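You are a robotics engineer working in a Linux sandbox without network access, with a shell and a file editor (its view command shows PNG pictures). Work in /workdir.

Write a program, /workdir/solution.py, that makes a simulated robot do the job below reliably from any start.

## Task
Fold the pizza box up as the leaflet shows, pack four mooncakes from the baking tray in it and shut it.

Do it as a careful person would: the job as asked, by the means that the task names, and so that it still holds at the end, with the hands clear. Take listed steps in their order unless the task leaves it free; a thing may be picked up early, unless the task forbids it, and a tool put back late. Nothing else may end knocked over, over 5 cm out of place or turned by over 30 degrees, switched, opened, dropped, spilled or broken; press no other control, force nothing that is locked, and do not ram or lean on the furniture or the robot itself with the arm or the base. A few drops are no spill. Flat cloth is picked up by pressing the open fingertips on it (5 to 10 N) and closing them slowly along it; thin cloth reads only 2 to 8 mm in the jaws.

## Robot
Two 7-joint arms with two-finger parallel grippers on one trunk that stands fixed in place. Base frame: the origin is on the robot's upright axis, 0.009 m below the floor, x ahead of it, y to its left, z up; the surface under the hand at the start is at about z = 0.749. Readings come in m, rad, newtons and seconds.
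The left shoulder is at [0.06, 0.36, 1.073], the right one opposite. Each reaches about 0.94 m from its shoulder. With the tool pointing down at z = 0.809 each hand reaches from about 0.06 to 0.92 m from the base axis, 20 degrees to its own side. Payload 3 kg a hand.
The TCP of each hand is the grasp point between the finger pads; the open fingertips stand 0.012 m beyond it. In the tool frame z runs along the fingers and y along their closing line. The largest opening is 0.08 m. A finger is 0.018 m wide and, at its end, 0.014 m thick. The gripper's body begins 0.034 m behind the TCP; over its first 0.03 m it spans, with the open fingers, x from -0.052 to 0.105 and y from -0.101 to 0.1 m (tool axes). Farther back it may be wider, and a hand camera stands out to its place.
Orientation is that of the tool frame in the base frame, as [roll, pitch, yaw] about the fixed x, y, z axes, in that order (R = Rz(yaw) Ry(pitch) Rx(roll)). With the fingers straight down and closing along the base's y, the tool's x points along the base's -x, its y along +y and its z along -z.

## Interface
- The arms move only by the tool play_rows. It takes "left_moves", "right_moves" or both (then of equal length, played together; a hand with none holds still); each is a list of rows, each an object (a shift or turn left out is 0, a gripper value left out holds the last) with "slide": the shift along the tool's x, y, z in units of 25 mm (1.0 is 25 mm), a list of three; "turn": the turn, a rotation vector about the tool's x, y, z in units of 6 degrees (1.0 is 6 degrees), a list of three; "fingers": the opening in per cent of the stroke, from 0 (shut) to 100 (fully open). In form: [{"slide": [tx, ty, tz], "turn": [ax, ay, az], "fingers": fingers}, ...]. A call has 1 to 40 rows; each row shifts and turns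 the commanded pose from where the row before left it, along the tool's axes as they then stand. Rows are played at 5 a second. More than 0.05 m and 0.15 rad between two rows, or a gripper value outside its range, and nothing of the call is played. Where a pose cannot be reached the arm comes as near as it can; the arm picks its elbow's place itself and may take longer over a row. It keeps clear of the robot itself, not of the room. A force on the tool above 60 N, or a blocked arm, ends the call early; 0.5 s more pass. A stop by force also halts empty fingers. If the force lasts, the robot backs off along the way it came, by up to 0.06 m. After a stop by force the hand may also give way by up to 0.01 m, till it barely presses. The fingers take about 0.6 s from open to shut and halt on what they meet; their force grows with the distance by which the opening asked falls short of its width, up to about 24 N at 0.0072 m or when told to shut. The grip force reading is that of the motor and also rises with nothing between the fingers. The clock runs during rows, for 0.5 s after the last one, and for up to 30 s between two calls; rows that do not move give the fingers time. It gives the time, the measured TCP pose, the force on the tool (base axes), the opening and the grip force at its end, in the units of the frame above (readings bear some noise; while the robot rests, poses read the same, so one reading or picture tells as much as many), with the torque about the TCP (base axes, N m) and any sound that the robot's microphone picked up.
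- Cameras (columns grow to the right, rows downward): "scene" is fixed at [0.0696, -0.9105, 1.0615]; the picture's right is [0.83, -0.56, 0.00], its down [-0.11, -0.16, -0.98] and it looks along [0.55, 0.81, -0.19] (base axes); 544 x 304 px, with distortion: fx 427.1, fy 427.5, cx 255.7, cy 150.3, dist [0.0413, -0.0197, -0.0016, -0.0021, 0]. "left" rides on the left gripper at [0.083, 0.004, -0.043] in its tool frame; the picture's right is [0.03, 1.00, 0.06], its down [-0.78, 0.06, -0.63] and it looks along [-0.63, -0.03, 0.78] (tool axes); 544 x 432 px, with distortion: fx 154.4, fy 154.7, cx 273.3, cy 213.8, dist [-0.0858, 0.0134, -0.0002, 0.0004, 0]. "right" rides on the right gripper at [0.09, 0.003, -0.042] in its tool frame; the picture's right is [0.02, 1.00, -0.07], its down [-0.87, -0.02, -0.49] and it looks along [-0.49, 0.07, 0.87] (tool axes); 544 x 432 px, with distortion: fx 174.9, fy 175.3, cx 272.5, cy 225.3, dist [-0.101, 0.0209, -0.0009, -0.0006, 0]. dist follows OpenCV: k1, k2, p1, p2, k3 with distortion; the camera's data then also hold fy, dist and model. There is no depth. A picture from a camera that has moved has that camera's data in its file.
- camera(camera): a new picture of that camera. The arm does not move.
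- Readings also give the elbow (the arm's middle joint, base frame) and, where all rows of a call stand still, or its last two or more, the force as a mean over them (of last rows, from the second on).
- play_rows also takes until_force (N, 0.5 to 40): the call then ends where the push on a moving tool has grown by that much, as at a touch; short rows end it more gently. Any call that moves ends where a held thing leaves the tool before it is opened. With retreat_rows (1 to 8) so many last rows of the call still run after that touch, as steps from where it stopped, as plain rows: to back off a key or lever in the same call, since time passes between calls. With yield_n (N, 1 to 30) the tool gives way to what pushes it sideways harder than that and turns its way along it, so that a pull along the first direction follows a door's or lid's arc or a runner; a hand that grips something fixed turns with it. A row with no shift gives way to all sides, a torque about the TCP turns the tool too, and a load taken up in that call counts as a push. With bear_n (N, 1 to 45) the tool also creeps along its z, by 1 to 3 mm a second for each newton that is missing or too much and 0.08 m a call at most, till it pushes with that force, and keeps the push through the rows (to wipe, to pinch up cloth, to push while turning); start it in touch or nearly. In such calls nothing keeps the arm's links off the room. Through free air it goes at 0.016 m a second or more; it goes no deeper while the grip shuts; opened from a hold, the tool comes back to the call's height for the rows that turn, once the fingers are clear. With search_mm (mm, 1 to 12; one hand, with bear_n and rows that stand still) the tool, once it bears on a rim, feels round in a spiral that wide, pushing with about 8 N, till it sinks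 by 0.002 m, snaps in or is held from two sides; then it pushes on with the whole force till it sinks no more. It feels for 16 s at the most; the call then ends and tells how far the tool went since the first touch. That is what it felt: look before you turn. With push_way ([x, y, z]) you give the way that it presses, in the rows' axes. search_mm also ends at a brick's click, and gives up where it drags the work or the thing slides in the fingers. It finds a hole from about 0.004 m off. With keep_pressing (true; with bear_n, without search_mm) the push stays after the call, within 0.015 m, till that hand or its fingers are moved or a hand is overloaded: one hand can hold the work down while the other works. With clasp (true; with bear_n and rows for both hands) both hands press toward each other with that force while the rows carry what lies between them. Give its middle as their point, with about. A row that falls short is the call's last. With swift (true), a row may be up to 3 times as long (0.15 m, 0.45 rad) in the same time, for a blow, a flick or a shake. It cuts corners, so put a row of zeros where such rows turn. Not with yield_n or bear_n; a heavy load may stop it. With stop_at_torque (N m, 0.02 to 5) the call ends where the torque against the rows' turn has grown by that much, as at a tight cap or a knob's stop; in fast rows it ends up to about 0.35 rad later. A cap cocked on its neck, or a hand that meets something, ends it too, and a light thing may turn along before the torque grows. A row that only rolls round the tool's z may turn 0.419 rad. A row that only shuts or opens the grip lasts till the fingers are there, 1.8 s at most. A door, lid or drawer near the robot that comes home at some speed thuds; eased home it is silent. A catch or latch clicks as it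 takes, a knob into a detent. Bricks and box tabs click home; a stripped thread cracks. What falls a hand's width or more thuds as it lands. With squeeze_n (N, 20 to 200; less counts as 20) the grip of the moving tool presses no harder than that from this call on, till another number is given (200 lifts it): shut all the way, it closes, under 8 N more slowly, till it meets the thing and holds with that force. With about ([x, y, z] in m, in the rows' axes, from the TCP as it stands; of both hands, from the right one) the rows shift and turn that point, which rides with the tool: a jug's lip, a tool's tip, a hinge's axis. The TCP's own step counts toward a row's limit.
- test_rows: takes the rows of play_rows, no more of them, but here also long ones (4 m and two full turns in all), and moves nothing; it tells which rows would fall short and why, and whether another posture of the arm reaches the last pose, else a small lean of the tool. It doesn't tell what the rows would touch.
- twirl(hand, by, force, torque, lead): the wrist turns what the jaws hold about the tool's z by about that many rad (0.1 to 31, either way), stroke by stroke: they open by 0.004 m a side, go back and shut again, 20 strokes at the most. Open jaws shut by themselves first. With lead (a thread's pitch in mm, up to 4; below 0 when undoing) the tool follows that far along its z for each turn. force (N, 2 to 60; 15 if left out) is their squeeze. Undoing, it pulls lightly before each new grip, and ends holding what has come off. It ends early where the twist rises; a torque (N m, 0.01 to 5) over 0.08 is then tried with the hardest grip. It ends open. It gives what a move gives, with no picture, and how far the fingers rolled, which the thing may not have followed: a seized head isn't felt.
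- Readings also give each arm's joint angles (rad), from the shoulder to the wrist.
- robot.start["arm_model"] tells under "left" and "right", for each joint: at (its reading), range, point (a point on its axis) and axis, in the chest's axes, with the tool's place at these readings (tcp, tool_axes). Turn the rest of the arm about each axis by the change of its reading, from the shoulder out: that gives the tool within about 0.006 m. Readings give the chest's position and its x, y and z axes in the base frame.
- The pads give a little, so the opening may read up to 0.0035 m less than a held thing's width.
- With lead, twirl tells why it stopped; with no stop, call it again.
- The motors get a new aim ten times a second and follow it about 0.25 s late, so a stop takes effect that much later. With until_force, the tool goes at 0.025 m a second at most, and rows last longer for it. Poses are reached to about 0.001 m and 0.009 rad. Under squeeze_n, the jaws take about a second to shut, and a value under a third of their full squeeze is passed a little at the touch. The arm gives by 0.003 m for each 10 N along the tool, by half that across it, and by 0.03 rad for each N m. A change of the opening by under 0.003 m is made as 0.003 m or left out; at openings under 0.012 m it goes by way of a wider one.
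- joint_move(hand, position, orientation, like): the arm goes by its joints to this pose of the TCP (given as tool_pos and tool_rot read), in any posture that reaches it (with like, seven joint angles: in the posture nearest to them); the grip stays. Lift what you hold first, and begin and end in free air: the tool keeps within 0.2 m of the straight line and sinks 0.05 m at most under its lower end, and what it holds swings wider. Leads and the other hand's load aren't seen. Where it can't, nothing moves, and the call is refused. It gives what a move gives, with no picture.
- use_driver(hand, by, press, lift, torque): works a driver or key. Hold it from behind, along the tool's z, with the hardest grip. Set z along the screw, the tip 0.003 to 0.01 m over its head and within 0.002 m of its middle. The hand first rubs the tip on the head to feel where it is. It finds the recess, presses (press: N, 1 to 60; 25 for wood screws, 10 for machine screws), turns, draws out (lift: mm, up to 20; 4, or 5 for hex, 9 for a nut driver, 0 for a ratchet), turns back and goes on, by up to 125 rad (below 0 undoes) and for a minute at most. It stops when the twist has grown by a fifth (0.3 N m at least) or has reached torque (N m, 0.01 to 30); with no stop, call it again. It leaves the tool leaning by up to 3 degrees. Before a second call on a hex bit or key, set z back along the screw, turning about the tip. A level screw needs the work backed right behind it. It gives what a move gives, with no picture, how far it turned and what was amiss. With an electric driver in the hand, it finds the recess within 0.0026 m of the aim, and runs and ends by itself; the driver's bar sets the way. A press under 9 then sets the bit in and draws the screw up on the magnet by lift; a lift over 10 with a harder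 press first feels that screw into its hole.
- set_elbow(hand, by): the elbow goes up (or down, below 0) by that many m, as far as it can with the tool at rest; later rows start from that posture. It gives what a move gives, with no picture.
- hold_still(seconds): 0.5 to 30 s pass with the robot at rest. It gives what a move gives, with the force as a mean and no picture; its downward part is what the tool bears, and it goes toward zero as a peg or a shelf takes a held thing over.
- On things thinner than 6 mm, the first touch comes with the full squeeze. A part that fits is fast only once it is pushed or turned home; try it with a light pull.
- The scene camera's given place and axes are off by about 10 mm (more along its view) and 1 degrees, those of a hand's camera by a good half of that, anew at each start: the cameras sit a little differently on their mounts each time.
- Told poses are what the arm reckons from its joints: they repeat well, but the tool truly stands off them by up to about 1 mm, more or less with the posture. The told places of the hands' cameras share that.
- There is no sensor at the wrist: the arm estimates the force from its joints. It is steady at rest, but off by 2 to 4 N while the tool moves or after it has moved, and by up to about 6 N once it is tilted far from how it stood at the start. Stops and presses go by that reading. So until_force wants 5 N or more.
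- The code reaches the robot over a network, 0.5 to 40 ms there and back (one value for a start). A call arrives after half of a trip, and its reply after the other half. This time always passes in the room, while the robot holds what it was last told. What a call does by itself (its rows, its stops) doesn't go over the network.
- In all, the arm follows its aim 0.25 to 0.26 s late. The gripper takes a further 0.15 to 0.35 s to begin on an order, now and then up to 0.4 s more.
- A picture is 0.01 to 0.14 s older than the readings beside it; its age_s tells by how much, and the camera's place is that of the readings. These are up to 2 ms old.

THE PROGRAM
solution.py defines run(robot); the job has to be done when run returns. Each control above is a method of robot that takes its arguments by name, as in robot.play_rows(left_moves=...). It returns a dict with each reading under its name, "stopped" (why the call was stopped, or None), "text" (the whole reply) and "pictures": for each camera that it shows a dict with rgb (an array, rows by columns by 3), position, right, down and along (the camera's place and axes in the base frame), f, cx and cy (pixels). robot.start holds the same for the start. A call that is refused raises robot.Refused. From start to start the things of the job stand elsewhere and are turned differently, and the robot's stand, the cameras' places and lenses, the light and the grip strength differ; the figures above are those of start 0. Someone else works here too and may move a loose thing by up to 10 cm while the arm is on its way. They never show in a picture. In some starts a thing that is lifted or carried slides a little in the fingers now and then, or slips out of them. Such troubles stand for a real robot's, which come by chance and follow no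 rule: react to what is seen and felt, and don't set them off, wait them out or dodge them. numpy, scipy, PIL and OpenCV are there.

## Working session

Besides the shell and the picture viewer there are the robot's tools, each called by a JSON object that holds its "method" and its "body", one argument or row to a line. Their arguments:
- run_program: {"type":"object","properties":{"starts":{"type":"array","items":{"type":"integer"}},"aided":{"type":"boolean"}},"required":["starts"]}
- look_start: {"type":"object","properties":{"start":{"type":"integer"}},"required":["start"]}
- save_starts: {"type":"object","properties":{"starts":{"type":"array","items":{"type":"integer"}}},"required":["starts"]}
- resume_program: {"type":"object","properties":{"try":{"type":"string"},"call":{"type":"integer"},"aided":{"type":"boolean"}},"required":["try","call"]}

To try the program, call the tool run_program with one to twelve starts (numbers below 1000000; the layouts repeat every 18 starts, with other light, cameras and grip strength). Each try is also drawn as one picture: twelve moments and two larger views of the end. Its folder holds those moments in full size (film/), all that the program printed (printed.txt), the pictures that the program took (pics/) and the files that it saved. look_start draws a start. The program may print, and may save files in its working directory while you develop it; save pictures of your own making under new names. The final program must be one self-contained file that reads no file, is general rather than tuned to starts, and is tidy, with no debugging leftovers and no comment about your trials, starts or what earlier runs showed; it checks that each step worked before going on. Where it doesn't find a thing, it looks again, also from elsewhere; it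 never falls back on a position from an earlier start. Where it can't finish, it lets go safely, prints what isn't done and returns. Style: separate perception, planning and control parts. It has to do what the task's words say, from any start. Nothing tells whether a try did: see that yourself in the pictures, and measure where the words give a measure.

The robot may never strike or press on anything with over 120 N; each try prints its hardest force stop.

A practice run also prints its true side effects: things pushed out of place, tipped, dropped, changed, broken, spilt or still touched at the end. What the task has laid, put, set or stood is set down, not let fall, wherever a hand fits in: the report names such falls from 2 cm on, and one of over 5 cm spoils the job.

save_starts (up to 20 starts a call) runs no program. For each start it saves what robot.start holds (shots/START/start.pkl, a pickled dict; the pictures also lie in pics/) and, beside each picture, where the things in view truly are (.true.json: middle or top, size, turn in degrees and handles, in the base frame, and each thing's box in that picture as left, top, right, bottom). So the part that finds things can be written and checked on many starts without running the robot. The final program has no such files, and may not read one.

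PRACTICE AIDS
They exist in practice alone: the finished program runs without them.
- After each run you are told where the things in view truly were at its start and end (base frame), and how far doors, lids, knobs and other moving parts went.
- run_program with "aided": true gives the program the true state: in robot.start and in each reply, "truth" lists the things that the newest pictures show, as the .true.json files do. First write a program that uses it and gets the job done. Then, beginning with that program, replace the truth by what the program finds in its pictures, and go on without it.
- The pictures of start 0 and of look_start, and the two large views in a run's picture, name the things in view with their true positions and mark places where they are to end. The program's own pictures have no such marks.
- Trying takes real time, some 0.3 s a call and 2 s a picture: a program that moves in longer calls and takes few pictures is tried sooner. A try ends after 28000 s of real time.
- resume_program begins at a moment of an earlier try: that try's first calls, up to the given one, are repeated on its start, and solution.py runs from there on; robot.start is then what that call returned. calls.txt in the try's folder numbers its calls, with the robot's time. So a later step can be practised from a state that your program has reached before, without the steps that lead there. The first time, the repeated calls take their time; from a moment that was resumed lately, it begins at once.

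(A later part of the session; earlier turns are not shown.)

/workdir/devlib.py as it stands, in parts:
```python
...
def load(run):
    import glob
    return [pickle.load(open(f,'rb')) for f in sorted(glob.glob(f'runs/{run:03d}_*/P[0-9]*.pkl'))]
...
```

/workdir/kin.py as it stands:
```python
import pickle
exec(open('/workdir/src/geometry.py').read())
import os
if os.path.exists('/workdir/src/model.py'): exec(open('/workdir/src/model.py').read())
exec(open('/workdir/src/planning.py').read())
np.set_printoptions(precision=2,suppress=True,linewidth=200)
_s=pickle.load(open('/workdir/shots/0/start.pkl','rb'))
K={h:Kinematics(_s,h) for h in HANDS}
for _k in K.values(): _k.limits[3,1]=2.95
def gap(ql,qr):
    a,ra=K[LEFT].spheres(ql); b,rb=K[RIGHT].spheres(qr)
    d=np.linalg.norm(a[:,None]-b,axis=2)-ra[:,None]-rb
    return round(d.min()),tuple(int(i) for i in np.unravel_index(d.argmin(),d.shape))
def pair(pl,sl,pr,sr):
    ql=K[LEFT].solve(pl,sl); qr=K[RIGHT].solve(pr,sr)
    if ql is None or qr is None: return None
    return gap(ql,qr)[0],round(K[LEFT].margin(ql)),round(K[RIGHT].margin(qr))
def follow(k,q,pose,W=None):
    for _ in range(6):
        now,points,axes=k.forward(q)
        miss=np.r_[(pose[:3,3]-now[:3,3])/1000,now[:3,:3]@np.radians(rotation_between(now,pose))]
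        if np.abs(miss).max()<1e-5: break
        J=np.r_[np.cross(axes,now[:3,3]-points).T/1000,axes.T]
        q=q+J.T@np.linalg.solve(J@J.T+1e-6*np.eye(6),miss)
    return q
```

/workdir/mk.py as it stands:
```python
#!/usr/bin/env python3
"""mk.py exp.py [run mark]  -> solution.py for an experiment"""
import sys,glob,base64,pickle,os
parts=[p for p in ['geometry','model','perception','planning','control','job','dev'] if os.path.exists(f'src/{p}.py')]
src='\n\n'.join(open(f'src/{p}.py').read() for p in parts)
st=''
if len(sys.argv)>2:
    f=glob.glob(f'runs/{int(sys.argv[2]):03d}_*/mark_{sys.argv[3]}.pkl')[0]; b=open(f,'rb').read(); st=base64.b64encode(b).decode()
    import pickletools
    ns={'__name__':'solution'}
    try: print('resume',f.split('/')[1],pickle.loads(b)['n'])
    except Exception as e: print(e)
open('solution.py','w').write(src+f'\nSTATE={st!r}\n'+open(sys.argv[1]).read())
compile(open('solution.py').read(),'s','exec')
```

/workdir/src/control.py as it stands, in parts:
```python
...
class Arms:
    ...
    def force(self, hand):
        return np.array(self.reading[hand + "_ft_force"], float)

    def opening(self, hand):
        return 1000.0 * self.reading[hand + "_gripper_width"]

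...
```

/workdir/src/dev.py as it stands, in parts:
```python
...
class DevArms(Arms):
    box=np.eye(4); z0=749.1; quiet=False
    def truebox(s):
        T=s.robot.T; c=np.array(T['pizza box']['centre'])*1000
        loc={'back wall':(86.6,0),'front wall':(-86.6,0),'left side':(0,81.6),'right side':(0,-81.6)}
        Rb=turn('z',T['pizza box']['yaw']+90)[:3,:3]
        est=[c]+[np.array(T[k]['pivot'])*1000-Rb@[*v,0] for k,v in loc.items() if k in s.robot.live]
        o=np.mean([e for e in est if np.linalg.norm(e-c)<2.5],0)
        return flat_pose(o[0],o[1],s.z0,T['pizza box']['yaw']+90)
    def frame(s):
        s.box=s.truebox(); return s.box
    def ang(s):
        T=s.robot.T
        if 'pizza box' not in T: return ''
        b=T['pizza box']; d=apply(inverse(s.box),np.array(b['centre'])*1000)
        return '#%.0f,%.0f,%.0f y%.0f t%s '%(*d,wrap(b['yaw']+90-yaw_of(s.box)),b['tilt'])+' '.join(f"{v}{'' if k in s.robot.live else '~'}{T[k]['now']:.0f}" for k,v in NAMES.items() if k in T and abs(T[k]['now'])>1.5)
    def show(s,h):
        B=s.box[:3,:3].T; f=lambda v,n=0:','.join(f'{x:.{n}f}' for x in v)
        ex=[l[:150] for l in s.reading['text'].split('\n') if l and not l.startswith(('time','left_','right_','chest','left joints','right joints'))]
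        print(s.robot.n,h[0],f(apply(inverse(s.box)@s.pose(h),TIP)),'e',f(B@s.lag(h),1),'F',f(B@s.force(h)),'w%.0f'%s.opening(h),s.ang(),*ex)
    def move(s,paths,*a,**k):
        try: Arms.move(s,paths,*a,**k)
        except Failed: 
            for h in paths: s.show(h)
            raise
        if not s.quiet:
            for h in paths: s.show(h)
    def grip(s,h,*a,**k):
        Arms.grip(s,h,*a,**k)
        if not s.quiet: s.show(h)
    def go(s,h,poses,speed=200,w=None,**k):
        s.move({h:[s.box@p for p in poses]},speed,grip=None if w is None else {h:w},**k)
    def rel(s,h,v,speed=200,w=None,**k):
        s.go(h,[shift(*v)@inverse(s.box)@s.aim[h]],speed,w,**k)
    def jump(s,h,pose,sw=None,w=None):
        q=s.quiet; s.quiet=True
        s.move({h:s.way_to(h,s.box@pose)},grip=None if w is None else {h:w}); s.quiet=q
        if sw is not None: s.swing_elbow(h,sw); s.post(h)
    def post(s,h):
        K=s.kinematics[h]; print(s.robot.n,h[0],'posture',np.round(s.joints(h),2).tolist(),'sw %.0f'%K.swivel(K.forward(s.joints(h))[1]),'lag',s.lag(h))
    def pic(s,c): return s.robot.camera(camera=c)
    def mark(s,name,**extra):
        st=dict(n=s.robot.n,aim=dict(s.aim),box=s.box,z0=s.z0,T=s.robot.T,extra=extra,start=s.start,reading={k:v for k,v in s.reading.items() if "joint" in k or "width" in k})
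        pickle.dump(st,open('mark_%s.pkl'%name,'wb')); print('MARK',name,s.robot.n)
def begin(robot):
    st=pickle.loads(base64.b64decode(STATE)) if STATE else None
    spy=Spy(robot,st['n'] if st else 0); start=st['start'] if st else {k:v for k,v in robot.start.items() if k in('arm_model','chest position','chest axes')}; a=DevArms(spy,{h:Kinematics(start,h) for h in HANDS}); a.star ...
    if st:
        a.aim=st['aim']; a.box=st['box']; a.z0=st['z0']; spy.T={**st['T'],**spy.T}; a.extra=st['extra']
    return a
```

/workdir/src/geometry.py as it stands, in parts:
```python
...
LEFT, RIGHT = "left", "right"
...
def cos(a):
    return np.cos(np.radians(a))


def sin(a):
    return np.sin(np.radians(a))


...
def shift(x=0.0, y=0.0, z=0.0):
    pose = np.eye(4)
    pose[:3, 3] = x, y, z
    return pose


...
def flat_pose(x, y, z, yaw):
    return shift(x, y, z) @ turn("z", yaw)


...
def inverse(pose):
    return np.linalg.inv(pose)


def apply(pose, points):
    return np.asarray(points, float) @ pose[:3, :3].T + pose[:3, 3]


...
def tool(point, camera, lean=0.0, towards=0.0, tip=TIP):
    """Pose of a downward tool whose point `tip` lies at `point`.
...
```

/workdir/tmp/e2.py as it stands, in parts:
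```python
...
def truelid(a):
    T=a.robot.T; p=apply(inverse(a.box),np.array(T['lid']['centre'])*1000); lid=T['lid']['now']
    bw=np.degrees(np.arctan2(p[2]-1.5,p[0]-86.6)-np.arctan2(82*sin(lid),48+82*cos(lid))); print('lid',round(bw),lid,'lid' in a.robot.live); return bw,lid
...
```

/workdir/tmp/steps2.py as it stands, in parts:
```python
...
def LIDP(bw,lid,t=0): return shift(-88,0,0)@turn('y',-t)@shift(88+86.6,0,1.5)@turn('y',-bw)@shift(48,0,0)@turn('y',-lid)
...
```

```bash
cd /workdir && python3 -c "
import pickle
for r in pickle.load(open('runs/042_start0/log.pkl','rb')):
    m,w0,w,t,w1,f,s,w2,f2=r; cmd=w0-round(w0-w)
    print(m[0],'ask %.2f cmd %.1f %.1fs %.1f/%.1f %s %.1f/%.1f'%(w,cmd,t,w1,f,'STOP'*s,w2,f2))
"
```

```text
m ask 42.50 cmd 42.4 0.9s 43.7/3.5  43.7/3.4
m ask 42.67 cmd 42.8 1.1s 44.0/3.3  44.0/3.4
m ask 42.83 cmd 42.8 1.2s 44.0/3.1  44.0/2.8
m ask 43.00 cmd 43.1 1.1s 44.3/2.8  44.0/2.5
m ask 43.16 cmd 43.1 0.9s 44.3/2.4  44.3/2.1
m ask 43.33 cmd 43.1 1.0s 44.3/2.5  44.3/2.7
m ask 43.49 cmd 43.1 0.9s 44.3/2.2  44.3/3.1
m ask 43.66 cmd 44.1 1.2s 44.3/2.9  44.3/2.2
m ask 43.82 cmd 44.1 1.1s 44.0/2.8  44.0/3.1
m ask 43.99 cmd 44.1 0.9s 44.8/1.9  44.8/2.0
m ask 44.15 cmd 44.6 1.1s 44.6/2.2  44.6/2.1
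m ask 44.32 cmd 44.6 0.9s 44.0/5.6  44.3/0.0
s ask 42.50 cmd 42.4 1.0s 43.7/5.0  43.7/4.6
s ask 42.67 cmd 42.8 1.1s 44.0/4.6  43.7/4.1
s ask 42.83 cmd 42.8 1.1s 44.0/4.6  43.7/4.4
s ask 43.00 cmd 42.8 1.1s 44.3/3.8  44.3/3.7
s ask 43.16 cmd 43.1 0.9s 44.6/3.1  44.3/2.7
s ask 43.33 cmd 43.4 1.0s 44.6/2.5  44.6/2.9
s ask 43.49 cmd 43.6 1.1s 44.6/2.6  44.6/2.9
s ask 43.66 cmd 43.6 0.9s 44.8/2.5  44.6/2.4
s ask 43.82 cmd 43.6 1.1s 44.8/3.0  44.6/2.8
s ask 43.99 cmd 43.6 1.1s 44.8/2.2  44.8/2.6
s ask 44.15 cmd 44.6 1.2s 44.8/2.4  44.8/2.5
s ask 44.32 cmd 44.6 0.9s 44.6/7.3  43.7/0.0
r ask 42.50 cmd 42.8 1.3s 42.9/5.0  42.4/0.1
w ask 42.50 cmd 42.2 1.2s 42.1/0.4  42.1/0.0
```

```bash
cd /workdir && cat tmp/steps2.py > tmp/e2.py; cat >> tmp/e2.py <<'E'
def run(robot):
    a=begin(robot); a.quiet=True
    def rd(t=''): print(t,'%.1f/%.1f'%(a.opening(LEFT),a.reading['left_finger_force']),*['STOP']*bool(a.reading['stopped']),a.force(LEFT)[2],end=' |')
    a.rel(LEFT,(0,0,60))
    for sx,sy in ((1,1),(1,-1),(-1,1),(-1,-1)):
        a.move({LEFT:[tool((540,170,749+120),150)]},grip={LEFT:58}); a.pic('left')
        C=[np.array(k['centre'][:2])*1000 for k in a.robot.cakes if k['centre'][1]>0] or [np.array([500,200.])]
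        C.sort(key=lambda p:p[1]); c=C[0]
        az=max(range(60,181,10),key=lambda az:min([80]+[np.linalg.norm(c+s*38*np.array([-sin(az),cos(az)])-o) for o in C[1:] for s in (1,-1)]))
        P=lambda z:tool((*c,749.1+z),az)
        a.move({LEFT:[P(50)]}); a.pic('left'); c0=c
        c=min([np.array(k['centre'][:2])*1000 for k in a.robot.cakes] or [c],key=lambda p:np.linalg.norm(p-c)); print('\n',c0,c,az)
        a.move({LEFT:[P(35)]}); a.move({LEFT:[P(13)]},60)
        w0=a.opening(LEFT); a.grip(LEFT,w0-round(w0-42.6)+.35); rd()
        a.move({LEFT:[P(70)]},100); rd()
        Q=lambda z:tool((30*sx,30*sy,z),180+45*sx*sy)
        a.go(LEFT,[Q(70)]); rd(); a.go(LEFT,[Q(12)],60); rd(); a.grip(LEFT,53); a.go(LEFT,[Q(80)],100)
    a.pic('left'); a.pic('right'); a.show(LEFT); print([apply(inverse(a.box),np.array(k['centre'])*1000).round() for k in a.robot.cakes]); a.mark('packed')
E
./mk.py tmp/e2.py 36 around; python3 dry.py
```

```text
resume 036_start0 201
dry ok 252
```

{"method": "resume_program", "body": {
  "try": "036_start0",
  "call": 201,
  "aided": true
}}

```text
start 0: the program ran to its end; ended at 332 s after 51 calls; force stops 0; side effects: none; picture: runs/043_start0/film.png
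truly, at the start (base frame, m): pizza box middle [0.562, -0.139, 0.75], turned -159.0 degrees; mooncake middle [0.57, 0.201, 0.764], turned 138.0 degrees; pizza box inside top [0.562, -0.141, 0.752], turned -159.0 degrees; mooncake middle [0.432, 0.214, 0.764], turned 69.0 degrees; mooncake middle [0.504, 0.127, 0.764], turned -104.0 degrees; mooncake middle [0.471, 0.26, 0.764], turned -56.0 degrees; pizza box left back ear middle [0.699, -0.205, 0.75], turned to 0.0 degrees (shut 90.0, open 0.0); pizza box back wall middle [0.601, -0.243, 0.75], turned to -0.0 degrees (shut 90.0, open 0.0); pizza box left side middle [0.661, -0.102, 0.75], turned to 0.0 degrees (shut 90.0, open 0.0); box leaflet middle [0.809, -0.042, 0.882], turned -80.0 degrees; pizza box left lid wing middle [0.729, -0.311, 0.75], turned to 0.0 degrees (shut 90.0, open 0.0); pizza box lid middle [0.638, -0.342, 0.75], turned to 0.0 degrees (shut 90.0, open 0.0); pizza box right back ear middle [0.502, -0.279, 0.75], turned to 0.0 degrees (shut 90.0, open 0.0); pizza box right side middle [0.463, -0.176, 0.75], turned to 0.0 degrees (shut 90.0, open 0.0); pizza box left front ear middle [0.621, 0.003, 0.75], turned to -0.0 degrees (shut 90.0, open 0.0); pizza box front wall middle [0.523, -0.035, 0.75], turned to -0.0 degrees (shut 90.0, open 0.0)
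truly, at the end (base frame, m): pizza box middle [0.515, -0.212, 0.75], turned -175.0 degrees; mooncake middle [0.549, -0.24, 0.763], turned -34.0 degrees; pizza box inside top [0.515, -0.214, 0.752], turned -175.0 degrees; mooncake middle [0.49, -0.244, 0.763], turned 108.0 degrees; mooncake middle [0.543, -0.18, 0.763], turned 59.0 degrees; mooncake middle [0.484, -0.185, 0.763], turned 24.0 degrees; pizza box wall top middle [0.507, -0.129, 0.799], turned to 80.7 degrees (shut 90.0, open 0.0); pizza box inner wall middle [0.508, -0.133, 0.776], turned to 98.3 degrees (shut 90.0, open 0.0); pizza box right side middle [0.434, -0.22, 0.775], turned to 91.6 degrees (shut 90.0, open 0.0); pizza box front wall middle [0.507, -0.126, 0.775], turned to 89.5 degrees (shut 90.0, open 0.0); pizza box left side middle [0.597, -0.205, 0.775], turned to 88.7 degrees (shut 90.0, open 0.0); pizza box right back ear middle [0.469, -0.3, 0.774], turned to 89.8 degrees (shut 90.0, open 0.0); pizza box left back ear middle [0.578, -0.292, 0.775], turned to 85.3 degrees (shut 90.0, open 0.0); pizza box lid flap middle [0.54, -0.485, 0.872], turned to 52.4 degrees (shut 90.0, open 0.0); pizza box back wall middle [0.525, -0.32, 0.762], turned to 29.3 degrees (shut 90.0, open 0.0); pizza box right lid wing middle [0.444, -0.415, 0.827], turned to 50.2 degrees (shut 90.0, open 0.0)
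truly, parts that move: pizza box left back ear turns from 90 (shut) to 0 (open) degrees: 0 at the start, 0 to 85.3 on the way, 85.3 at the end; pizza box back wall turns from 90 (shut) to 0 (open) degrees: -0 at the start, -0 to 29.3 on the way, 29.3 at the end; pizza box left side turns from 90 (shut) to 0 (open) degrees: 0 at the start, 0 to 88.7 on the way, 88.7 at the end; pizza box left lid wing turns from 90 (shut) to 0 (open) degrees: 0 at the start, 0 to 50.8 on the way, 50.8 at the end; pizza box lid turns from 90 (shut) to 0 (open) degrees: 0 at the start, -0.3 to 0 on the way, -0.3 at the end; pizza box right back ear turns from 90 (shut) to 0 (open) degrees: 0 at the start, 0 to 89.8 on the way, 89.8 at the end; pizza box right side turns from 90 (shut) to 0 (open) degrees: 0 at the start, 0 to 91.6 on the way, 91.6 at the end; pizza box left front ear turns from 90 (shut) to 0 (open) degrees: -0 at the start, -0 to -0 on the way, -0 at the end

 [504. 127.] [504. 127.] 70
 44.0/3.2 0.9 | 44.0/3.7 -1.5 | 44.0/3.3 -1.6 | 44.0/3.9 -1.0 |
 [570. 201.] [570. 201.] 80
 44.3/4.3 2.0 | 44.3/2.9 -2.1 | 44.3/3.0 0.4 | 44.3/3.5 0.6 |
 [432. 214.] [432. 214.] 60
 43.7/3.5 1.1 | 43.7/2.4 -2.5 | 43.7/2.9 -0.6 | 43.7/3.5 0.4 |
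 [471. 260.] [471. 260.] 60
 44.0/2.8 0.8 | 44.0/3.3 -2.4 | 44.0/3.6 0.0 | 44.0/2.6 -0.2 |252 l -30,-29,82 e -0.4,0.6,1.7 F -2,-1,-1 w53 #0,-0,1 y0 t0 LS89 RS92 LFE~90 RFE~90 FW90 WT81 IW98 LBE85 RBE90 BW29 LW~51 RW50 FL52
[array([31., 31., 14.]), array([ 30., -28.,  14.]), array([-29.,  30.,  14.]), array([-30., -29.,  14.])]
MARK packed 252
```

```bash
cd /workdir && cat >> tmp/steps2.py <<'E'
def CL(sy,bw,lid,psi,lean=35,a0=125,d=24,out=0):
    p=apply(LIDP(bw,lid),(a0,sy*(77+d*cos(psi)+1.5*sin(psi)+out),d*sin(psi)-1.5*cos(psi)))
    return tool(p,sy*90,lean,sy*90,tip=(-9,0,12))
E
python3 - <<'E'
from kin import *
exec(open('tmp/steps2.py').read())
for az in (-165,-150,-130,-85,-70,-55,-40):
  for x,y in ((500,-200),(550,-200),(500,-100),(550,-100),(600,-100)):
    B=flat_pose(x,y,749,az); s=1 if az>-100 else -1; out=[]
    for bw,lid,psi,lean in ((29,0,30,30),(85,10,90,35),(87,75,90,25)):
        out.append(pair(B@CL(s,bw,lid,psi,lean),15,B@CL(-s,bw,lid,psi,lean),30))
    print(az,x,y,out)
E
```

```text
-165 500 -200 [(180, 34, -5), (153, 31, 22), (127, 39, 37)]
-165 550 -200 [(180, 34, 3), (153, 36, 31), (127, 44, 47)]
-165 500 -100 [(180, 7, -9), (153, 26, 21), (127, 36, 39)]
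-165 550 -100 [(180, 14, -1), (153, 32, 30), (127, 41, 49)]
-165 600 -100 [None, (153, 38, 40), (127, 47, 52)]
-150 500 -200 [(180, 32, 10), (153, 37, 33), (127, 37, 45)]
-150 550 -200 [(180, 40, 18), (153, 36, 43), (127, 39, 55)]
-150 500 -100 [(180, 16, 5), (153, 32, 32), (127, 33, 48)]
-150 550 -100 [(180, 23, 13), (153, 30, 42), (127, 33, 54)]
-150 600 -100 [(180, 33, 23), (153, 29, 53), (127, 36, 49)]
-130 500 -200 [(149, 30, 31), (153, 33, 48), (127, 46, 55)]
-130 550 -200 [(166, 36, 40), (153, 41, 60), (127, 46, 51)]
-130 500 -100 [(180, 17, 26), (153, 26, 48), (127, 37, 54)]
-130 550 -100 [(180, 23, 35), (153, 34, 60), (127, 41, 49)]
-130 600 -100 [(180, 30, 46), (153, 44, 57), (127, 41, 43)]
-85 500 -200 [None, None, (127, 27, 7)]
-85 550 -200 [None, None, None]
-85 500 -100 [None, None, (127, 46, 3)]
-85 550 -100 [None, None, (127, 35, 10)]
-85 600 -100 [None, None, None]
-70 500 -200 [None, None, (127, 42, 13)]
-70 550 -200 [None, None, (127, 29, 20)]
-70 500 -100 [None, (153, 36, 10), (127, 52, 15)]
-70 550 -100 [None, None, (127, 45, 22)]
-70 600 -100 [None, None, (127, 33, 29)]
-55 500 -200 [None, None, (127, 50, 14)]
-55 550 -200 [None, None, (127, 43, 21)]
-55 500 -100 [None, (153, 50, 15), (127, 59, 19)]
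-55 550 -100 [None, (153, 36, 23), (127, 52, 26)]
-55 600 -100 [None, None, (127, 45, 33)]
-40 500 -200 [None, (153, 48, 4), (127, 56, 16)]
-40 550 -200 [None, (153, 35, 13), (127, 51, 21)]
-40 500 -100 [None, (153, 59, 15), (127, 55, 21)]
-40 550 -100 [None, (153, 51, 21), (127, 58, 27)]
-40 600 -100 [None, (153, 37, 27), (127, 52, 32)]
```

```bash
cd /workdir && cat tmp/steps2.py > tmp/e2.py; cat >> tmp/e2.py <<'E'
def both(a,specs,speed=60,**k):
    a.move({h:[a.box@CL(sy,*s,**k) for s in specs] for h,sy in ((LEFT,-1),(RIGHT,1))},speed)
def run(robot):
    a=begin(robot); a.quiet=True
    a.go(LEFT,[tool((-83,0,70),-90)],w=24); a.go(LEFT,[tool((-83,0,60),-90)]); a.go(LEFT,[tool((-83,0,13),-90)],60); a.grip(LEFT,0)
    b=a.box; to=flat_pose(520,-180,749.1,-130); F=tool((-83,0,14),-90)
    a.move({LEFT:[b@F,to@F]},60,20); a.box=to; a.grip(LEFT,24); a.rel(LEFT,(0,0,120)); a.show(LEFT)
    a.jump(LEFT,shift(z=70)@CL(-1,29,0,50,30,out=20),w=0); a.post(LEFT)
    a.jump(RIGHT,shift(z=70)@CL(1,29,0,50,30,out=20),w=0); a.post(RIGHT); a.pic('right'); a.pic('left'); a.frame()
    both(a,[(29,0,50,30)],out=15); a.mark('beside'); a.pic('scene')
    both(a,[(29,0,p,30) for p in (50,65,80,95)],30); a.show(LEFT); a.show(RIGHT); a.pic('left'); a.pic('right'); a.mark('clasped')
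    for bw,lid in ((40,1),(50,3),(60,4),(70,6),(80,8),(85,15),(86,30),(86,45),(86,60),(86,75)):
        both(a,[(bw,lid,95,35)]); a.show(LEFT); truelid(a)
        if lid in(8,45,75): a.pic('scene'); a.pic('left')
    a.mark('in')
E
sed -i "s/ if k in T and abs(T\[k\]\['now'\])>1.5)/ if k in T and abs(T[k]['now'])>1.5 and v not in s.hide)/; s/box=np.eye(4); z0=749.1; quiet=False/box=np.eye(4); z0=749.1; quiet=False; hide='LS RS LFE RFE FW WT IW'.split()/" src/dev.py
./mk.py tmp/e2.py 43 packed; python3 dry.py v
```

```text
resume 043_start0 252
dry ok 284253 l gap (169, (16, 13)) margin (58, 'l2') low 116 trunk 130 err 0 sw [-11, -16]
254 l gap (220, (16, 13)) margin (58, 'l2') low 106 trunk 130 err 0 sw [-11, -16]
255 l gap (227, (16, 13)) margin (53, 'l2') low 59 trunk 131 err 0 sw [-11, -16]
256 l gap (240, (6, 5)) margin (53, 'l2') low 59 trunk 133 err 0 sw [-11, -16]
257 l gap (240, (6, 5)) margin (49, 'l2') low 60 trunk 133 err 0 sw [-6, -16]
258 l gap (253, (13, 33)) margin (49, 'l2') low 60 trunk 188 err 0 sw [-6, -16]
259 l gap (202, (13, 13)) margin (52, 'l2') low 90 trunk 178 err 0 sw [-5, -16]
260 l gap (82, (16, 0)) margin (47, 'l6') low 153 trunk 57 err 0 sw [-12, -16]
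261 r gap (85, (16, 0)) margin (30, 'r4') low 153 trunk 220 err 0 sw [-12, 7]
264 lr gap (51, (16, 0)) margin (-3659, 'l2') low 83 trunk 1 err 981 sw [-156, 30]
266 lr gap (61, (16, 0)) margin (-6003, 'l4') low 83 trunk 50 err 1110 sw [171, 28]
269 lr gap (501, (3, 0)) margin (-6515, 'l5') low 94 trunk 243 err 1325 sw [-110, 29]
270 lr gap (433, (5, 0)) margin (-7430, 'l1') low 111 trunk 233 err 1391 sw [-80, 29]
271 lr gap (340, (3, 0)) margin (-11080, 'l1') low 129 trunk 21 err 875 sw [118, 29]
272 lr gap (65, (16, 1)) margin (-13377, 'l1') low 141 trunk -21 err 802 sw [36, 30]
273 lr gap (69, (16, 1)) margin (-13375, 'l1') low 146 trunk 181 err 0 sw [34, 30]
276 lr gap (82, (16, 1)) margin (-13369, 'l1') low 141 trunk 200 err 0 sw [32, 31]
277 lr gap (94, (16, 0)) margin (-13365, 'l1') low 123 trunk 212 err 0 sw [30, 32]
278 lr gap (112, (16, 0)) margin (-13362, 'l1') low 100 trunk 224 err 0 sw [29, 33]
281 lr gap (128, (16, 0)) margin (-13360, 'l1') low 72 trunk 231 err 0 sw [29, 34]
282 lr gap (143, (16, 0)) margin (-13361, 'l1') low 40 trunk 235 err 0 sw [29, 35]
```

```bash
cd /workdir && ls . src tmp && cat mk.py && cat src/geometry.py src/planning.py src/control.py
```

```text
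.:
dev0.py
devlib.py
dry.py
kin.py
mk.py
pics
runs
shots
solution.py
src
start0
tmp

src:
control.py
dev.py
geometry.py
planning.py

tmp:
a.png
b.png
e.py
e2.py
e3.py
r0.png
scenes.png
steps.py
steps2.py
#!/usr/bin/env python3
"""mk.py exp.py [run mark]  -> solution.py for an experiment"""
import sys,glob,base64,pickle,os
parts=[p for p in ['geometry','model','perception','planning','control','job','dev'] if os.path.exists(f'src/{p}.py')]
src='\n\n'.join(open(f'src/{p}.py').read() for p in parts)
st=''
if len(sys.argv)>2:
    f=glob.glob(f'runs/{int(sys.argv[2]):03d}_*/mark_{sys.argv[3]}.pkl')[0]; b=open(f,'rb').read(); st=base64.b64encode(b).decode()
    import pickletools
    ns={'__name__':'solution'}
    try: print('resume',f.split('/')[1],pickle.loads(b)['n'])
    except Exception as e: print(e)
open('solution.py','w').write(src+f'\nSTATE={st!r}\n'+open(sys.argv[1]).read())
compile(open('solution.py').read(),'s','exec')
import numpy as np
import cv2
from scipy import ndimage, optimize
from scipy.spatial.transform import Rotation

# ---------------------------------------------------------------------------
# Geometry.  Lengths are in mm, angles in degrees, poses are 4 x 4 matrices.
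# ---------------------------------------------------------------------------

LEFT, RIGHT = "left", "right"
HANDS = (LEFT, RIGHT)


class Failed(Exception):
    """A step could not be done."""


def cos(a):
    return np.cos(np.radians(a))


def sin(a):
    return np.sin(np.radians(a))


def wrap(a):
    return (a + 180.0) % 360.0 - 180.0


def shift(x=0.0, y=0.0, z=0.0):
    pose = np.eye(4)
    pose[:3, 3] = x, y, z
    return pose


def turn(axis, angle):
    pose = np.eye(4)
    i, j = {"x": (1, 2), "y": (2, 0), "z": (0, 1)}[axis]
    pose[i, i] = pose[j, j] = cos(angle)
    pose[j, i] = sin(angle)
    pose[i, j] = -pose[j, i]
    return pose


def flat_pose(x, y, z, yaw):
    return shift(x, y, z) @ turn("z", yaw)


def yaw_of(pose):
    return np.degrees(np.arctan2(pose[1, 0], pose[0, 0]))


def inverse(pose):
    return np.linalg.inv(pose)


def apply(pose, points):
    return np.asarray(points, float) @ pose[:3, :3].T + pose[:3, 3]


def rotation_between(a, b):
    """Rotation vector (degrees, in the axes of a) that leads from a to b."""
    return np.degrees(Rotation.from_matrix(a[:3, :3].T @ b[:3, :3]).as_rotvec())


def blend(a, b, share):
    pose = np.eye(4)
    pose[:3, :3] = a[:3, :3] @ Rotation.from_rotvec(np.radians(rotation_between(a, b)) * share).as_matrix()
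    pose[:3, 3] = a[:3, 3] + share * (b[:3, 3] - a[:3, 3])
    return pose


TIP = (0.0, 0.0, 12.0)


def tool(point, camera, lean=0.0, towards=0.0, tip=TIP):
    """Pose of a downward tool whose point `tip` lies at `point`.

    `camera` is the bearing on which the hand's camera stands out; the wrist
    leans by `lean` on the bearing `towards`.
    """
    return (shift(*point) @ turn("z", towards) @ turn("y", lean) @ turn("z", camera - towards)
            @ turn("x", 180) @ shift(*(-np.asarray(tip, float))))
# ---------------------------------------------------------------------------
# Planning
# ---------------------------------------------------------------------------

FOREARM = ((290, 0, 57), (230, 0, 55), (180, 50, 42), (140, 78, 30), (110, 84, 30), (80, 88, 32),
           (50, 92, 34), (0, 80, 52), (0, 35, 52), (0, 0, 50))
HAND = ([(0, 0, -245, 48), (0, 0, -210, 48), (0, 0, -175, 48), (0, 0, -135, 46), (60, 0, -125, 28),
         (-35, 0, -60, 22), (-35, 0, -85, 22), (55, 0, -65, 15), (88, 0, -50, 20)]
        + [(0, y, z, radius) for y in (-78, -39, 0, 39, 78) for z, radius in ((-57, 24), (-90, 27))])


class Kinematics:
    """One arm's joints, from the model that the robot tells."""

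    def __init__(self, start, hand):
        model = start["arm_model"][hand]
        chest = shift(*np.multiply(start["chest position"], 1000.0))
        chest[:3, :3] = np.transpose(start["chest axes"])
        self.side = 1.0 if hand == LEFT else -1.0
        self.home = np.array(model["at"])
        self.limits = np.array(model["range"])
        self.points = apply(chest, np.multiply(model["point"], 1000.0))
        self.axes = np.array(model["axis"]) @ chest[:3, :3].T
        self.tool = chest @ shift(*np.multiply(model["tcp"], 1000.0))
        self.tool[:3, :3] = chest[:3, :3] @ np.transpose(model["tool_axes"])

    def forward(self, joints):
        """Tool pose, and a point on and the direction of each joint's axis."""
        turns = Rotation.from_rotvec(self.axes * (joints - self.home)[:, None]).as_matrix()
        pose, points, axes = np.eye(4), [], []
        for point, axis, rotation in zip(self.points, self.axes, turns):
            points.append(apply(pose, point))
            axes.append(pose[:3, :3] @ axis)
            step = shift(*(point - rotation @ point))
            step[:3, :3] = rotation
            pose = pose @ step
        return pose @ self.tool, np.array(points), np.array(axes)

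    def swivel(self, points):
        """Angle by which the elbow is swung outward about the line from shoulder to wrist."""
        line = points[4] - points[0]
        line /= np.linalg.norm(line)
        outward = np.cross((0.0, 0.0, 1.0), line)
        elbow = points[3] - points[0]
        return np.degrees(np.arctan2(self.side * elbow @ outward, elbow @ np.cross(line, outward)))

    def solve(self, pose, swivel, seed=None):
        """Joint angles for a tool pose and an elbow swivel, or None."""
        if seed is None:
            reach = pose[:3, 3] - 207.0 * pose[:3, 2] - self.points[0]
            bearing = np.degrees(np.arctan2(reach[1], reach[0]))
            roll = wrap(self.side * (yaw_of(pose) - bearing) - 135.0) - 45.0
            seed = np.radians([-self.side * bearing - swivel, 10.0 + 0.7 * swivel, swivel, 115.0,
                               -0.5 * swivel, 50.0, roll])
        joints = np.array(seed, float)
        for _ in range(40):
            now, points, axes = self.forward(joints)
            miss = np.r_[(pose[:3, 3] - now[:3, 3]) / 300.0,
                         now[:3, :3] @ np.radians(rotation_between(now, pose))]
            jacobian = np.r_[np.cross(axes, now[:3, 3] - points).T / 300.0, axes.T]
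            swing = np.radians(swivel - self.swivel(points))
            if np.abs(miss).max() < 1e-4 and abs(swing) < 0.01:
                joints[6] = (joints[6] - self.limits[6].mean() + np.pi) % (2 * np.pi) + self.limits[6].mean() - np.pi
                return joints
            side = self.side * np.cross(points[3] - points[0], points[4] - points[0])
            side *= np.linalg.norm(points[4] - points[0]) / (side @ side)
            row = np.r_[np.cross(axes[:3], points[3] - points[:3]) @ side, np.zeros(4)]
            system = np.r_[jacobian, [row]]
            step = np.linalg.solve(system.T @ system + 1e-4 * np.eye(7), system.T @ np.r_[miss, swing])
            joints += step * min(1.0, 0.5 / np.abs(step).max())
        return None

    def margin(self, joints):
        """Least distance of a joint from its ends."""
        return np.degrees(min((joints - self.limits[:, 0]).min(), (self.limits[:, 1] - joints).min()))

    def spheres(self, joints):
        """Middles and radii of balls that fill the arm and its hand."""
        pose, points, axes = self.forward(joints)
        shoulder, upper, elbow, wrist = points[[0, 2, 3, 4]]
        along, inward = -self.side * axes[4], -self.side * axes[5]
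        balls = [(shoulder + share * (upper - shoulder), 60.0) for share in (0.4, 0.6, 0.8)]
        balls += [(elbow + offset * axes[3], 56.0) for offset in (-58.0, 0.0, 58.0)]
        balls += [(wrist - back * along + offset * inward, radius) for back, offset, radius in FOREARM]
        balls += [(apply(pose, place), radius) for *place, radius in HAND]
        return np.array([middle for middle, _ in balls]), np.array([radius for _, radius in balls])
# ---------------------------------------------------------------------------
# Control
# ---------------------------------------------------------------------------

FULL_OPENING = 80.0


class Arms:
    """Plays paths of absolute tool poses and keeps the latest readings."""

    def __init__(self, robot, kinematics):
        self.robot = robot
        self.kinematics = kinematics
        self.reading = robot.start
        if "left_tool_pos" not in self.reading:
            self.reading = robot.hold_still(seconds=0.5)
        self.aim = {hand: self.pose(hand) for hand in HANDS}
        self.heard = ""

    def pose(self, hand):
        pose = shift(*np.multiply(self.reading[hand + "_tool_pos"], 1000.0))
        pose[:3, :3] = Rotation.from_euler("xyz", self.reading[hand + "_tool_rot"]).as_matrix()
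        return pose

    def force(self, hand):
        return np.array(self.reading[hand + "_ft_force"], float)

    def opening(self, hand):
        return 1000.0 * self.reading[hand + "_gripper_width"]

    def lag(self, hand):
        """How far the tool is held off its aim."""
        return self.pose(hand)[:3, 3] - self.aim[hand][:3, 3]

    def _note(self, reply):
        self.reading = reply
        self.heard += " ".join(line for line in reply["text"].splitlines() if "sound" in line or "click" in line)

    def _steps(self, paths, speed, spin):
        """Cuts the paths into poses a row apart, equally many for each hand."""
        steps = {hand: [] for hand in paths}
        last = {hand: self.aim[hand] for hand in paths}
        for k in range(max(len(path) for path in paths.values())):
            goal = {hand: path[min(k, len(path) - 1)] for hand, path in paths.items()}
            count = 1 + int(max(max(np.linalg.norm(goal[h][:3, 3] - last[h][:3, 3]) * 5.0 / speed,
                                    np.linalg.norm(rotation_between(last[h], goal[h])) * 5.0 / spin)
                                for h in paths))
            for hand in paths:
                steps[hand] += [blend(last[hand], goal[hand], (i + 1) / count) for i in range(count)]
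            last = goal
        return steps

    def _rows(self, hand, poses):
        return [{"slide": (apply(inverse(a), b[:3, 3]) / 25.0).tolist(),
                 "turn": (rotation_between(a, b) / 6.0).tolist()}
                for a, b in zip([self.aim[hand]] + poses, poses)]

    def move(self, paths, speed=200.0, spin=40.0, grip=None, **options):
        """Moves the hands along {hand: [poses]} at `speed` mm/s; `grip` is {hand: opening}."""
        steps = self._steps(paths, speed, spin)
        for first in range(0, len(next(iter(steps.values()))), 40):
            part = {hand: poses[first:first + 40] for hand, poses in steps.items()}
            rows = {hand + "_moves": self._rows(hand, poses) for hand, poses in part.items()}
            for hand, opening in (grip or {}).items():
                rows[hand + "_moves"][0]["fingers"] = 100.0 * opening / FULL_OPENING
            self._note(self.robot.play_rows(**rows, **options))
            for hand, poses in part.items():
                self.aim[hand] = poses[-1]
            if self.reading["stopped"] or "out of reach" in self.reading["text"]:
                for hand in part:
                    self.aim[hand] = self.pose(hand)
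                raise Failed("a move ended early: %s" % (self.reading["stopped"] or "out of reach"))

    def grip(self, hand, opening, **options):
        rows = [{"fingers": 100.0 * opening / FULL_OPENING}, {}, {}]
        self._note(self.robot.play_rows(**{hand + "_moves": rows}, **options))

    def joints(self, hand):
        return np.array(self.reading[hand + "_joint angles"], float)

    def swivel(self, hand):
        arm = self.kinematics[hand]
        return arm.swivel(arm.forward(self.joints(hand))[1])

    def way_to(self, hand, pose):
        """A straight path on which the wrist rolls the way round that its range allows."""
        arm, start = self.kinematics[hand], self.aim[hand]
        roll = wrap(yaw_of(inverse(start) @ pose))
        joints = arm.solve(pose, self.swivel(hand))
        if joints is not None:
            roll += 360.0 * round((-arm.side * np.degrees(joints[6] - self.joints(hand)[6]) - roll) / 360.0)
        return [blend(start, pose @ turn("z", -roll), share) @ turn("z", share * roll)
                for share in (1 / 3, 2 / 3, 1.0)]

    def swing_elbow(self, hand, swivel):
        """Swings the elbow out to `swivel`; the tool ends where it is."""
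        pose = self.aim[hand]
        like = self.kinematics[hand].solve(pose, swivel, self.joints(hand))
        self._note(self.robot.joint_move(
            hand=hand, position=(pose[:3, 3] / 1000.0).tolist(),
            orientation=Rotation.from_matrix(pose[:3, :3]).as_euler("xyz").tolist(), like=like.tolist()))
```

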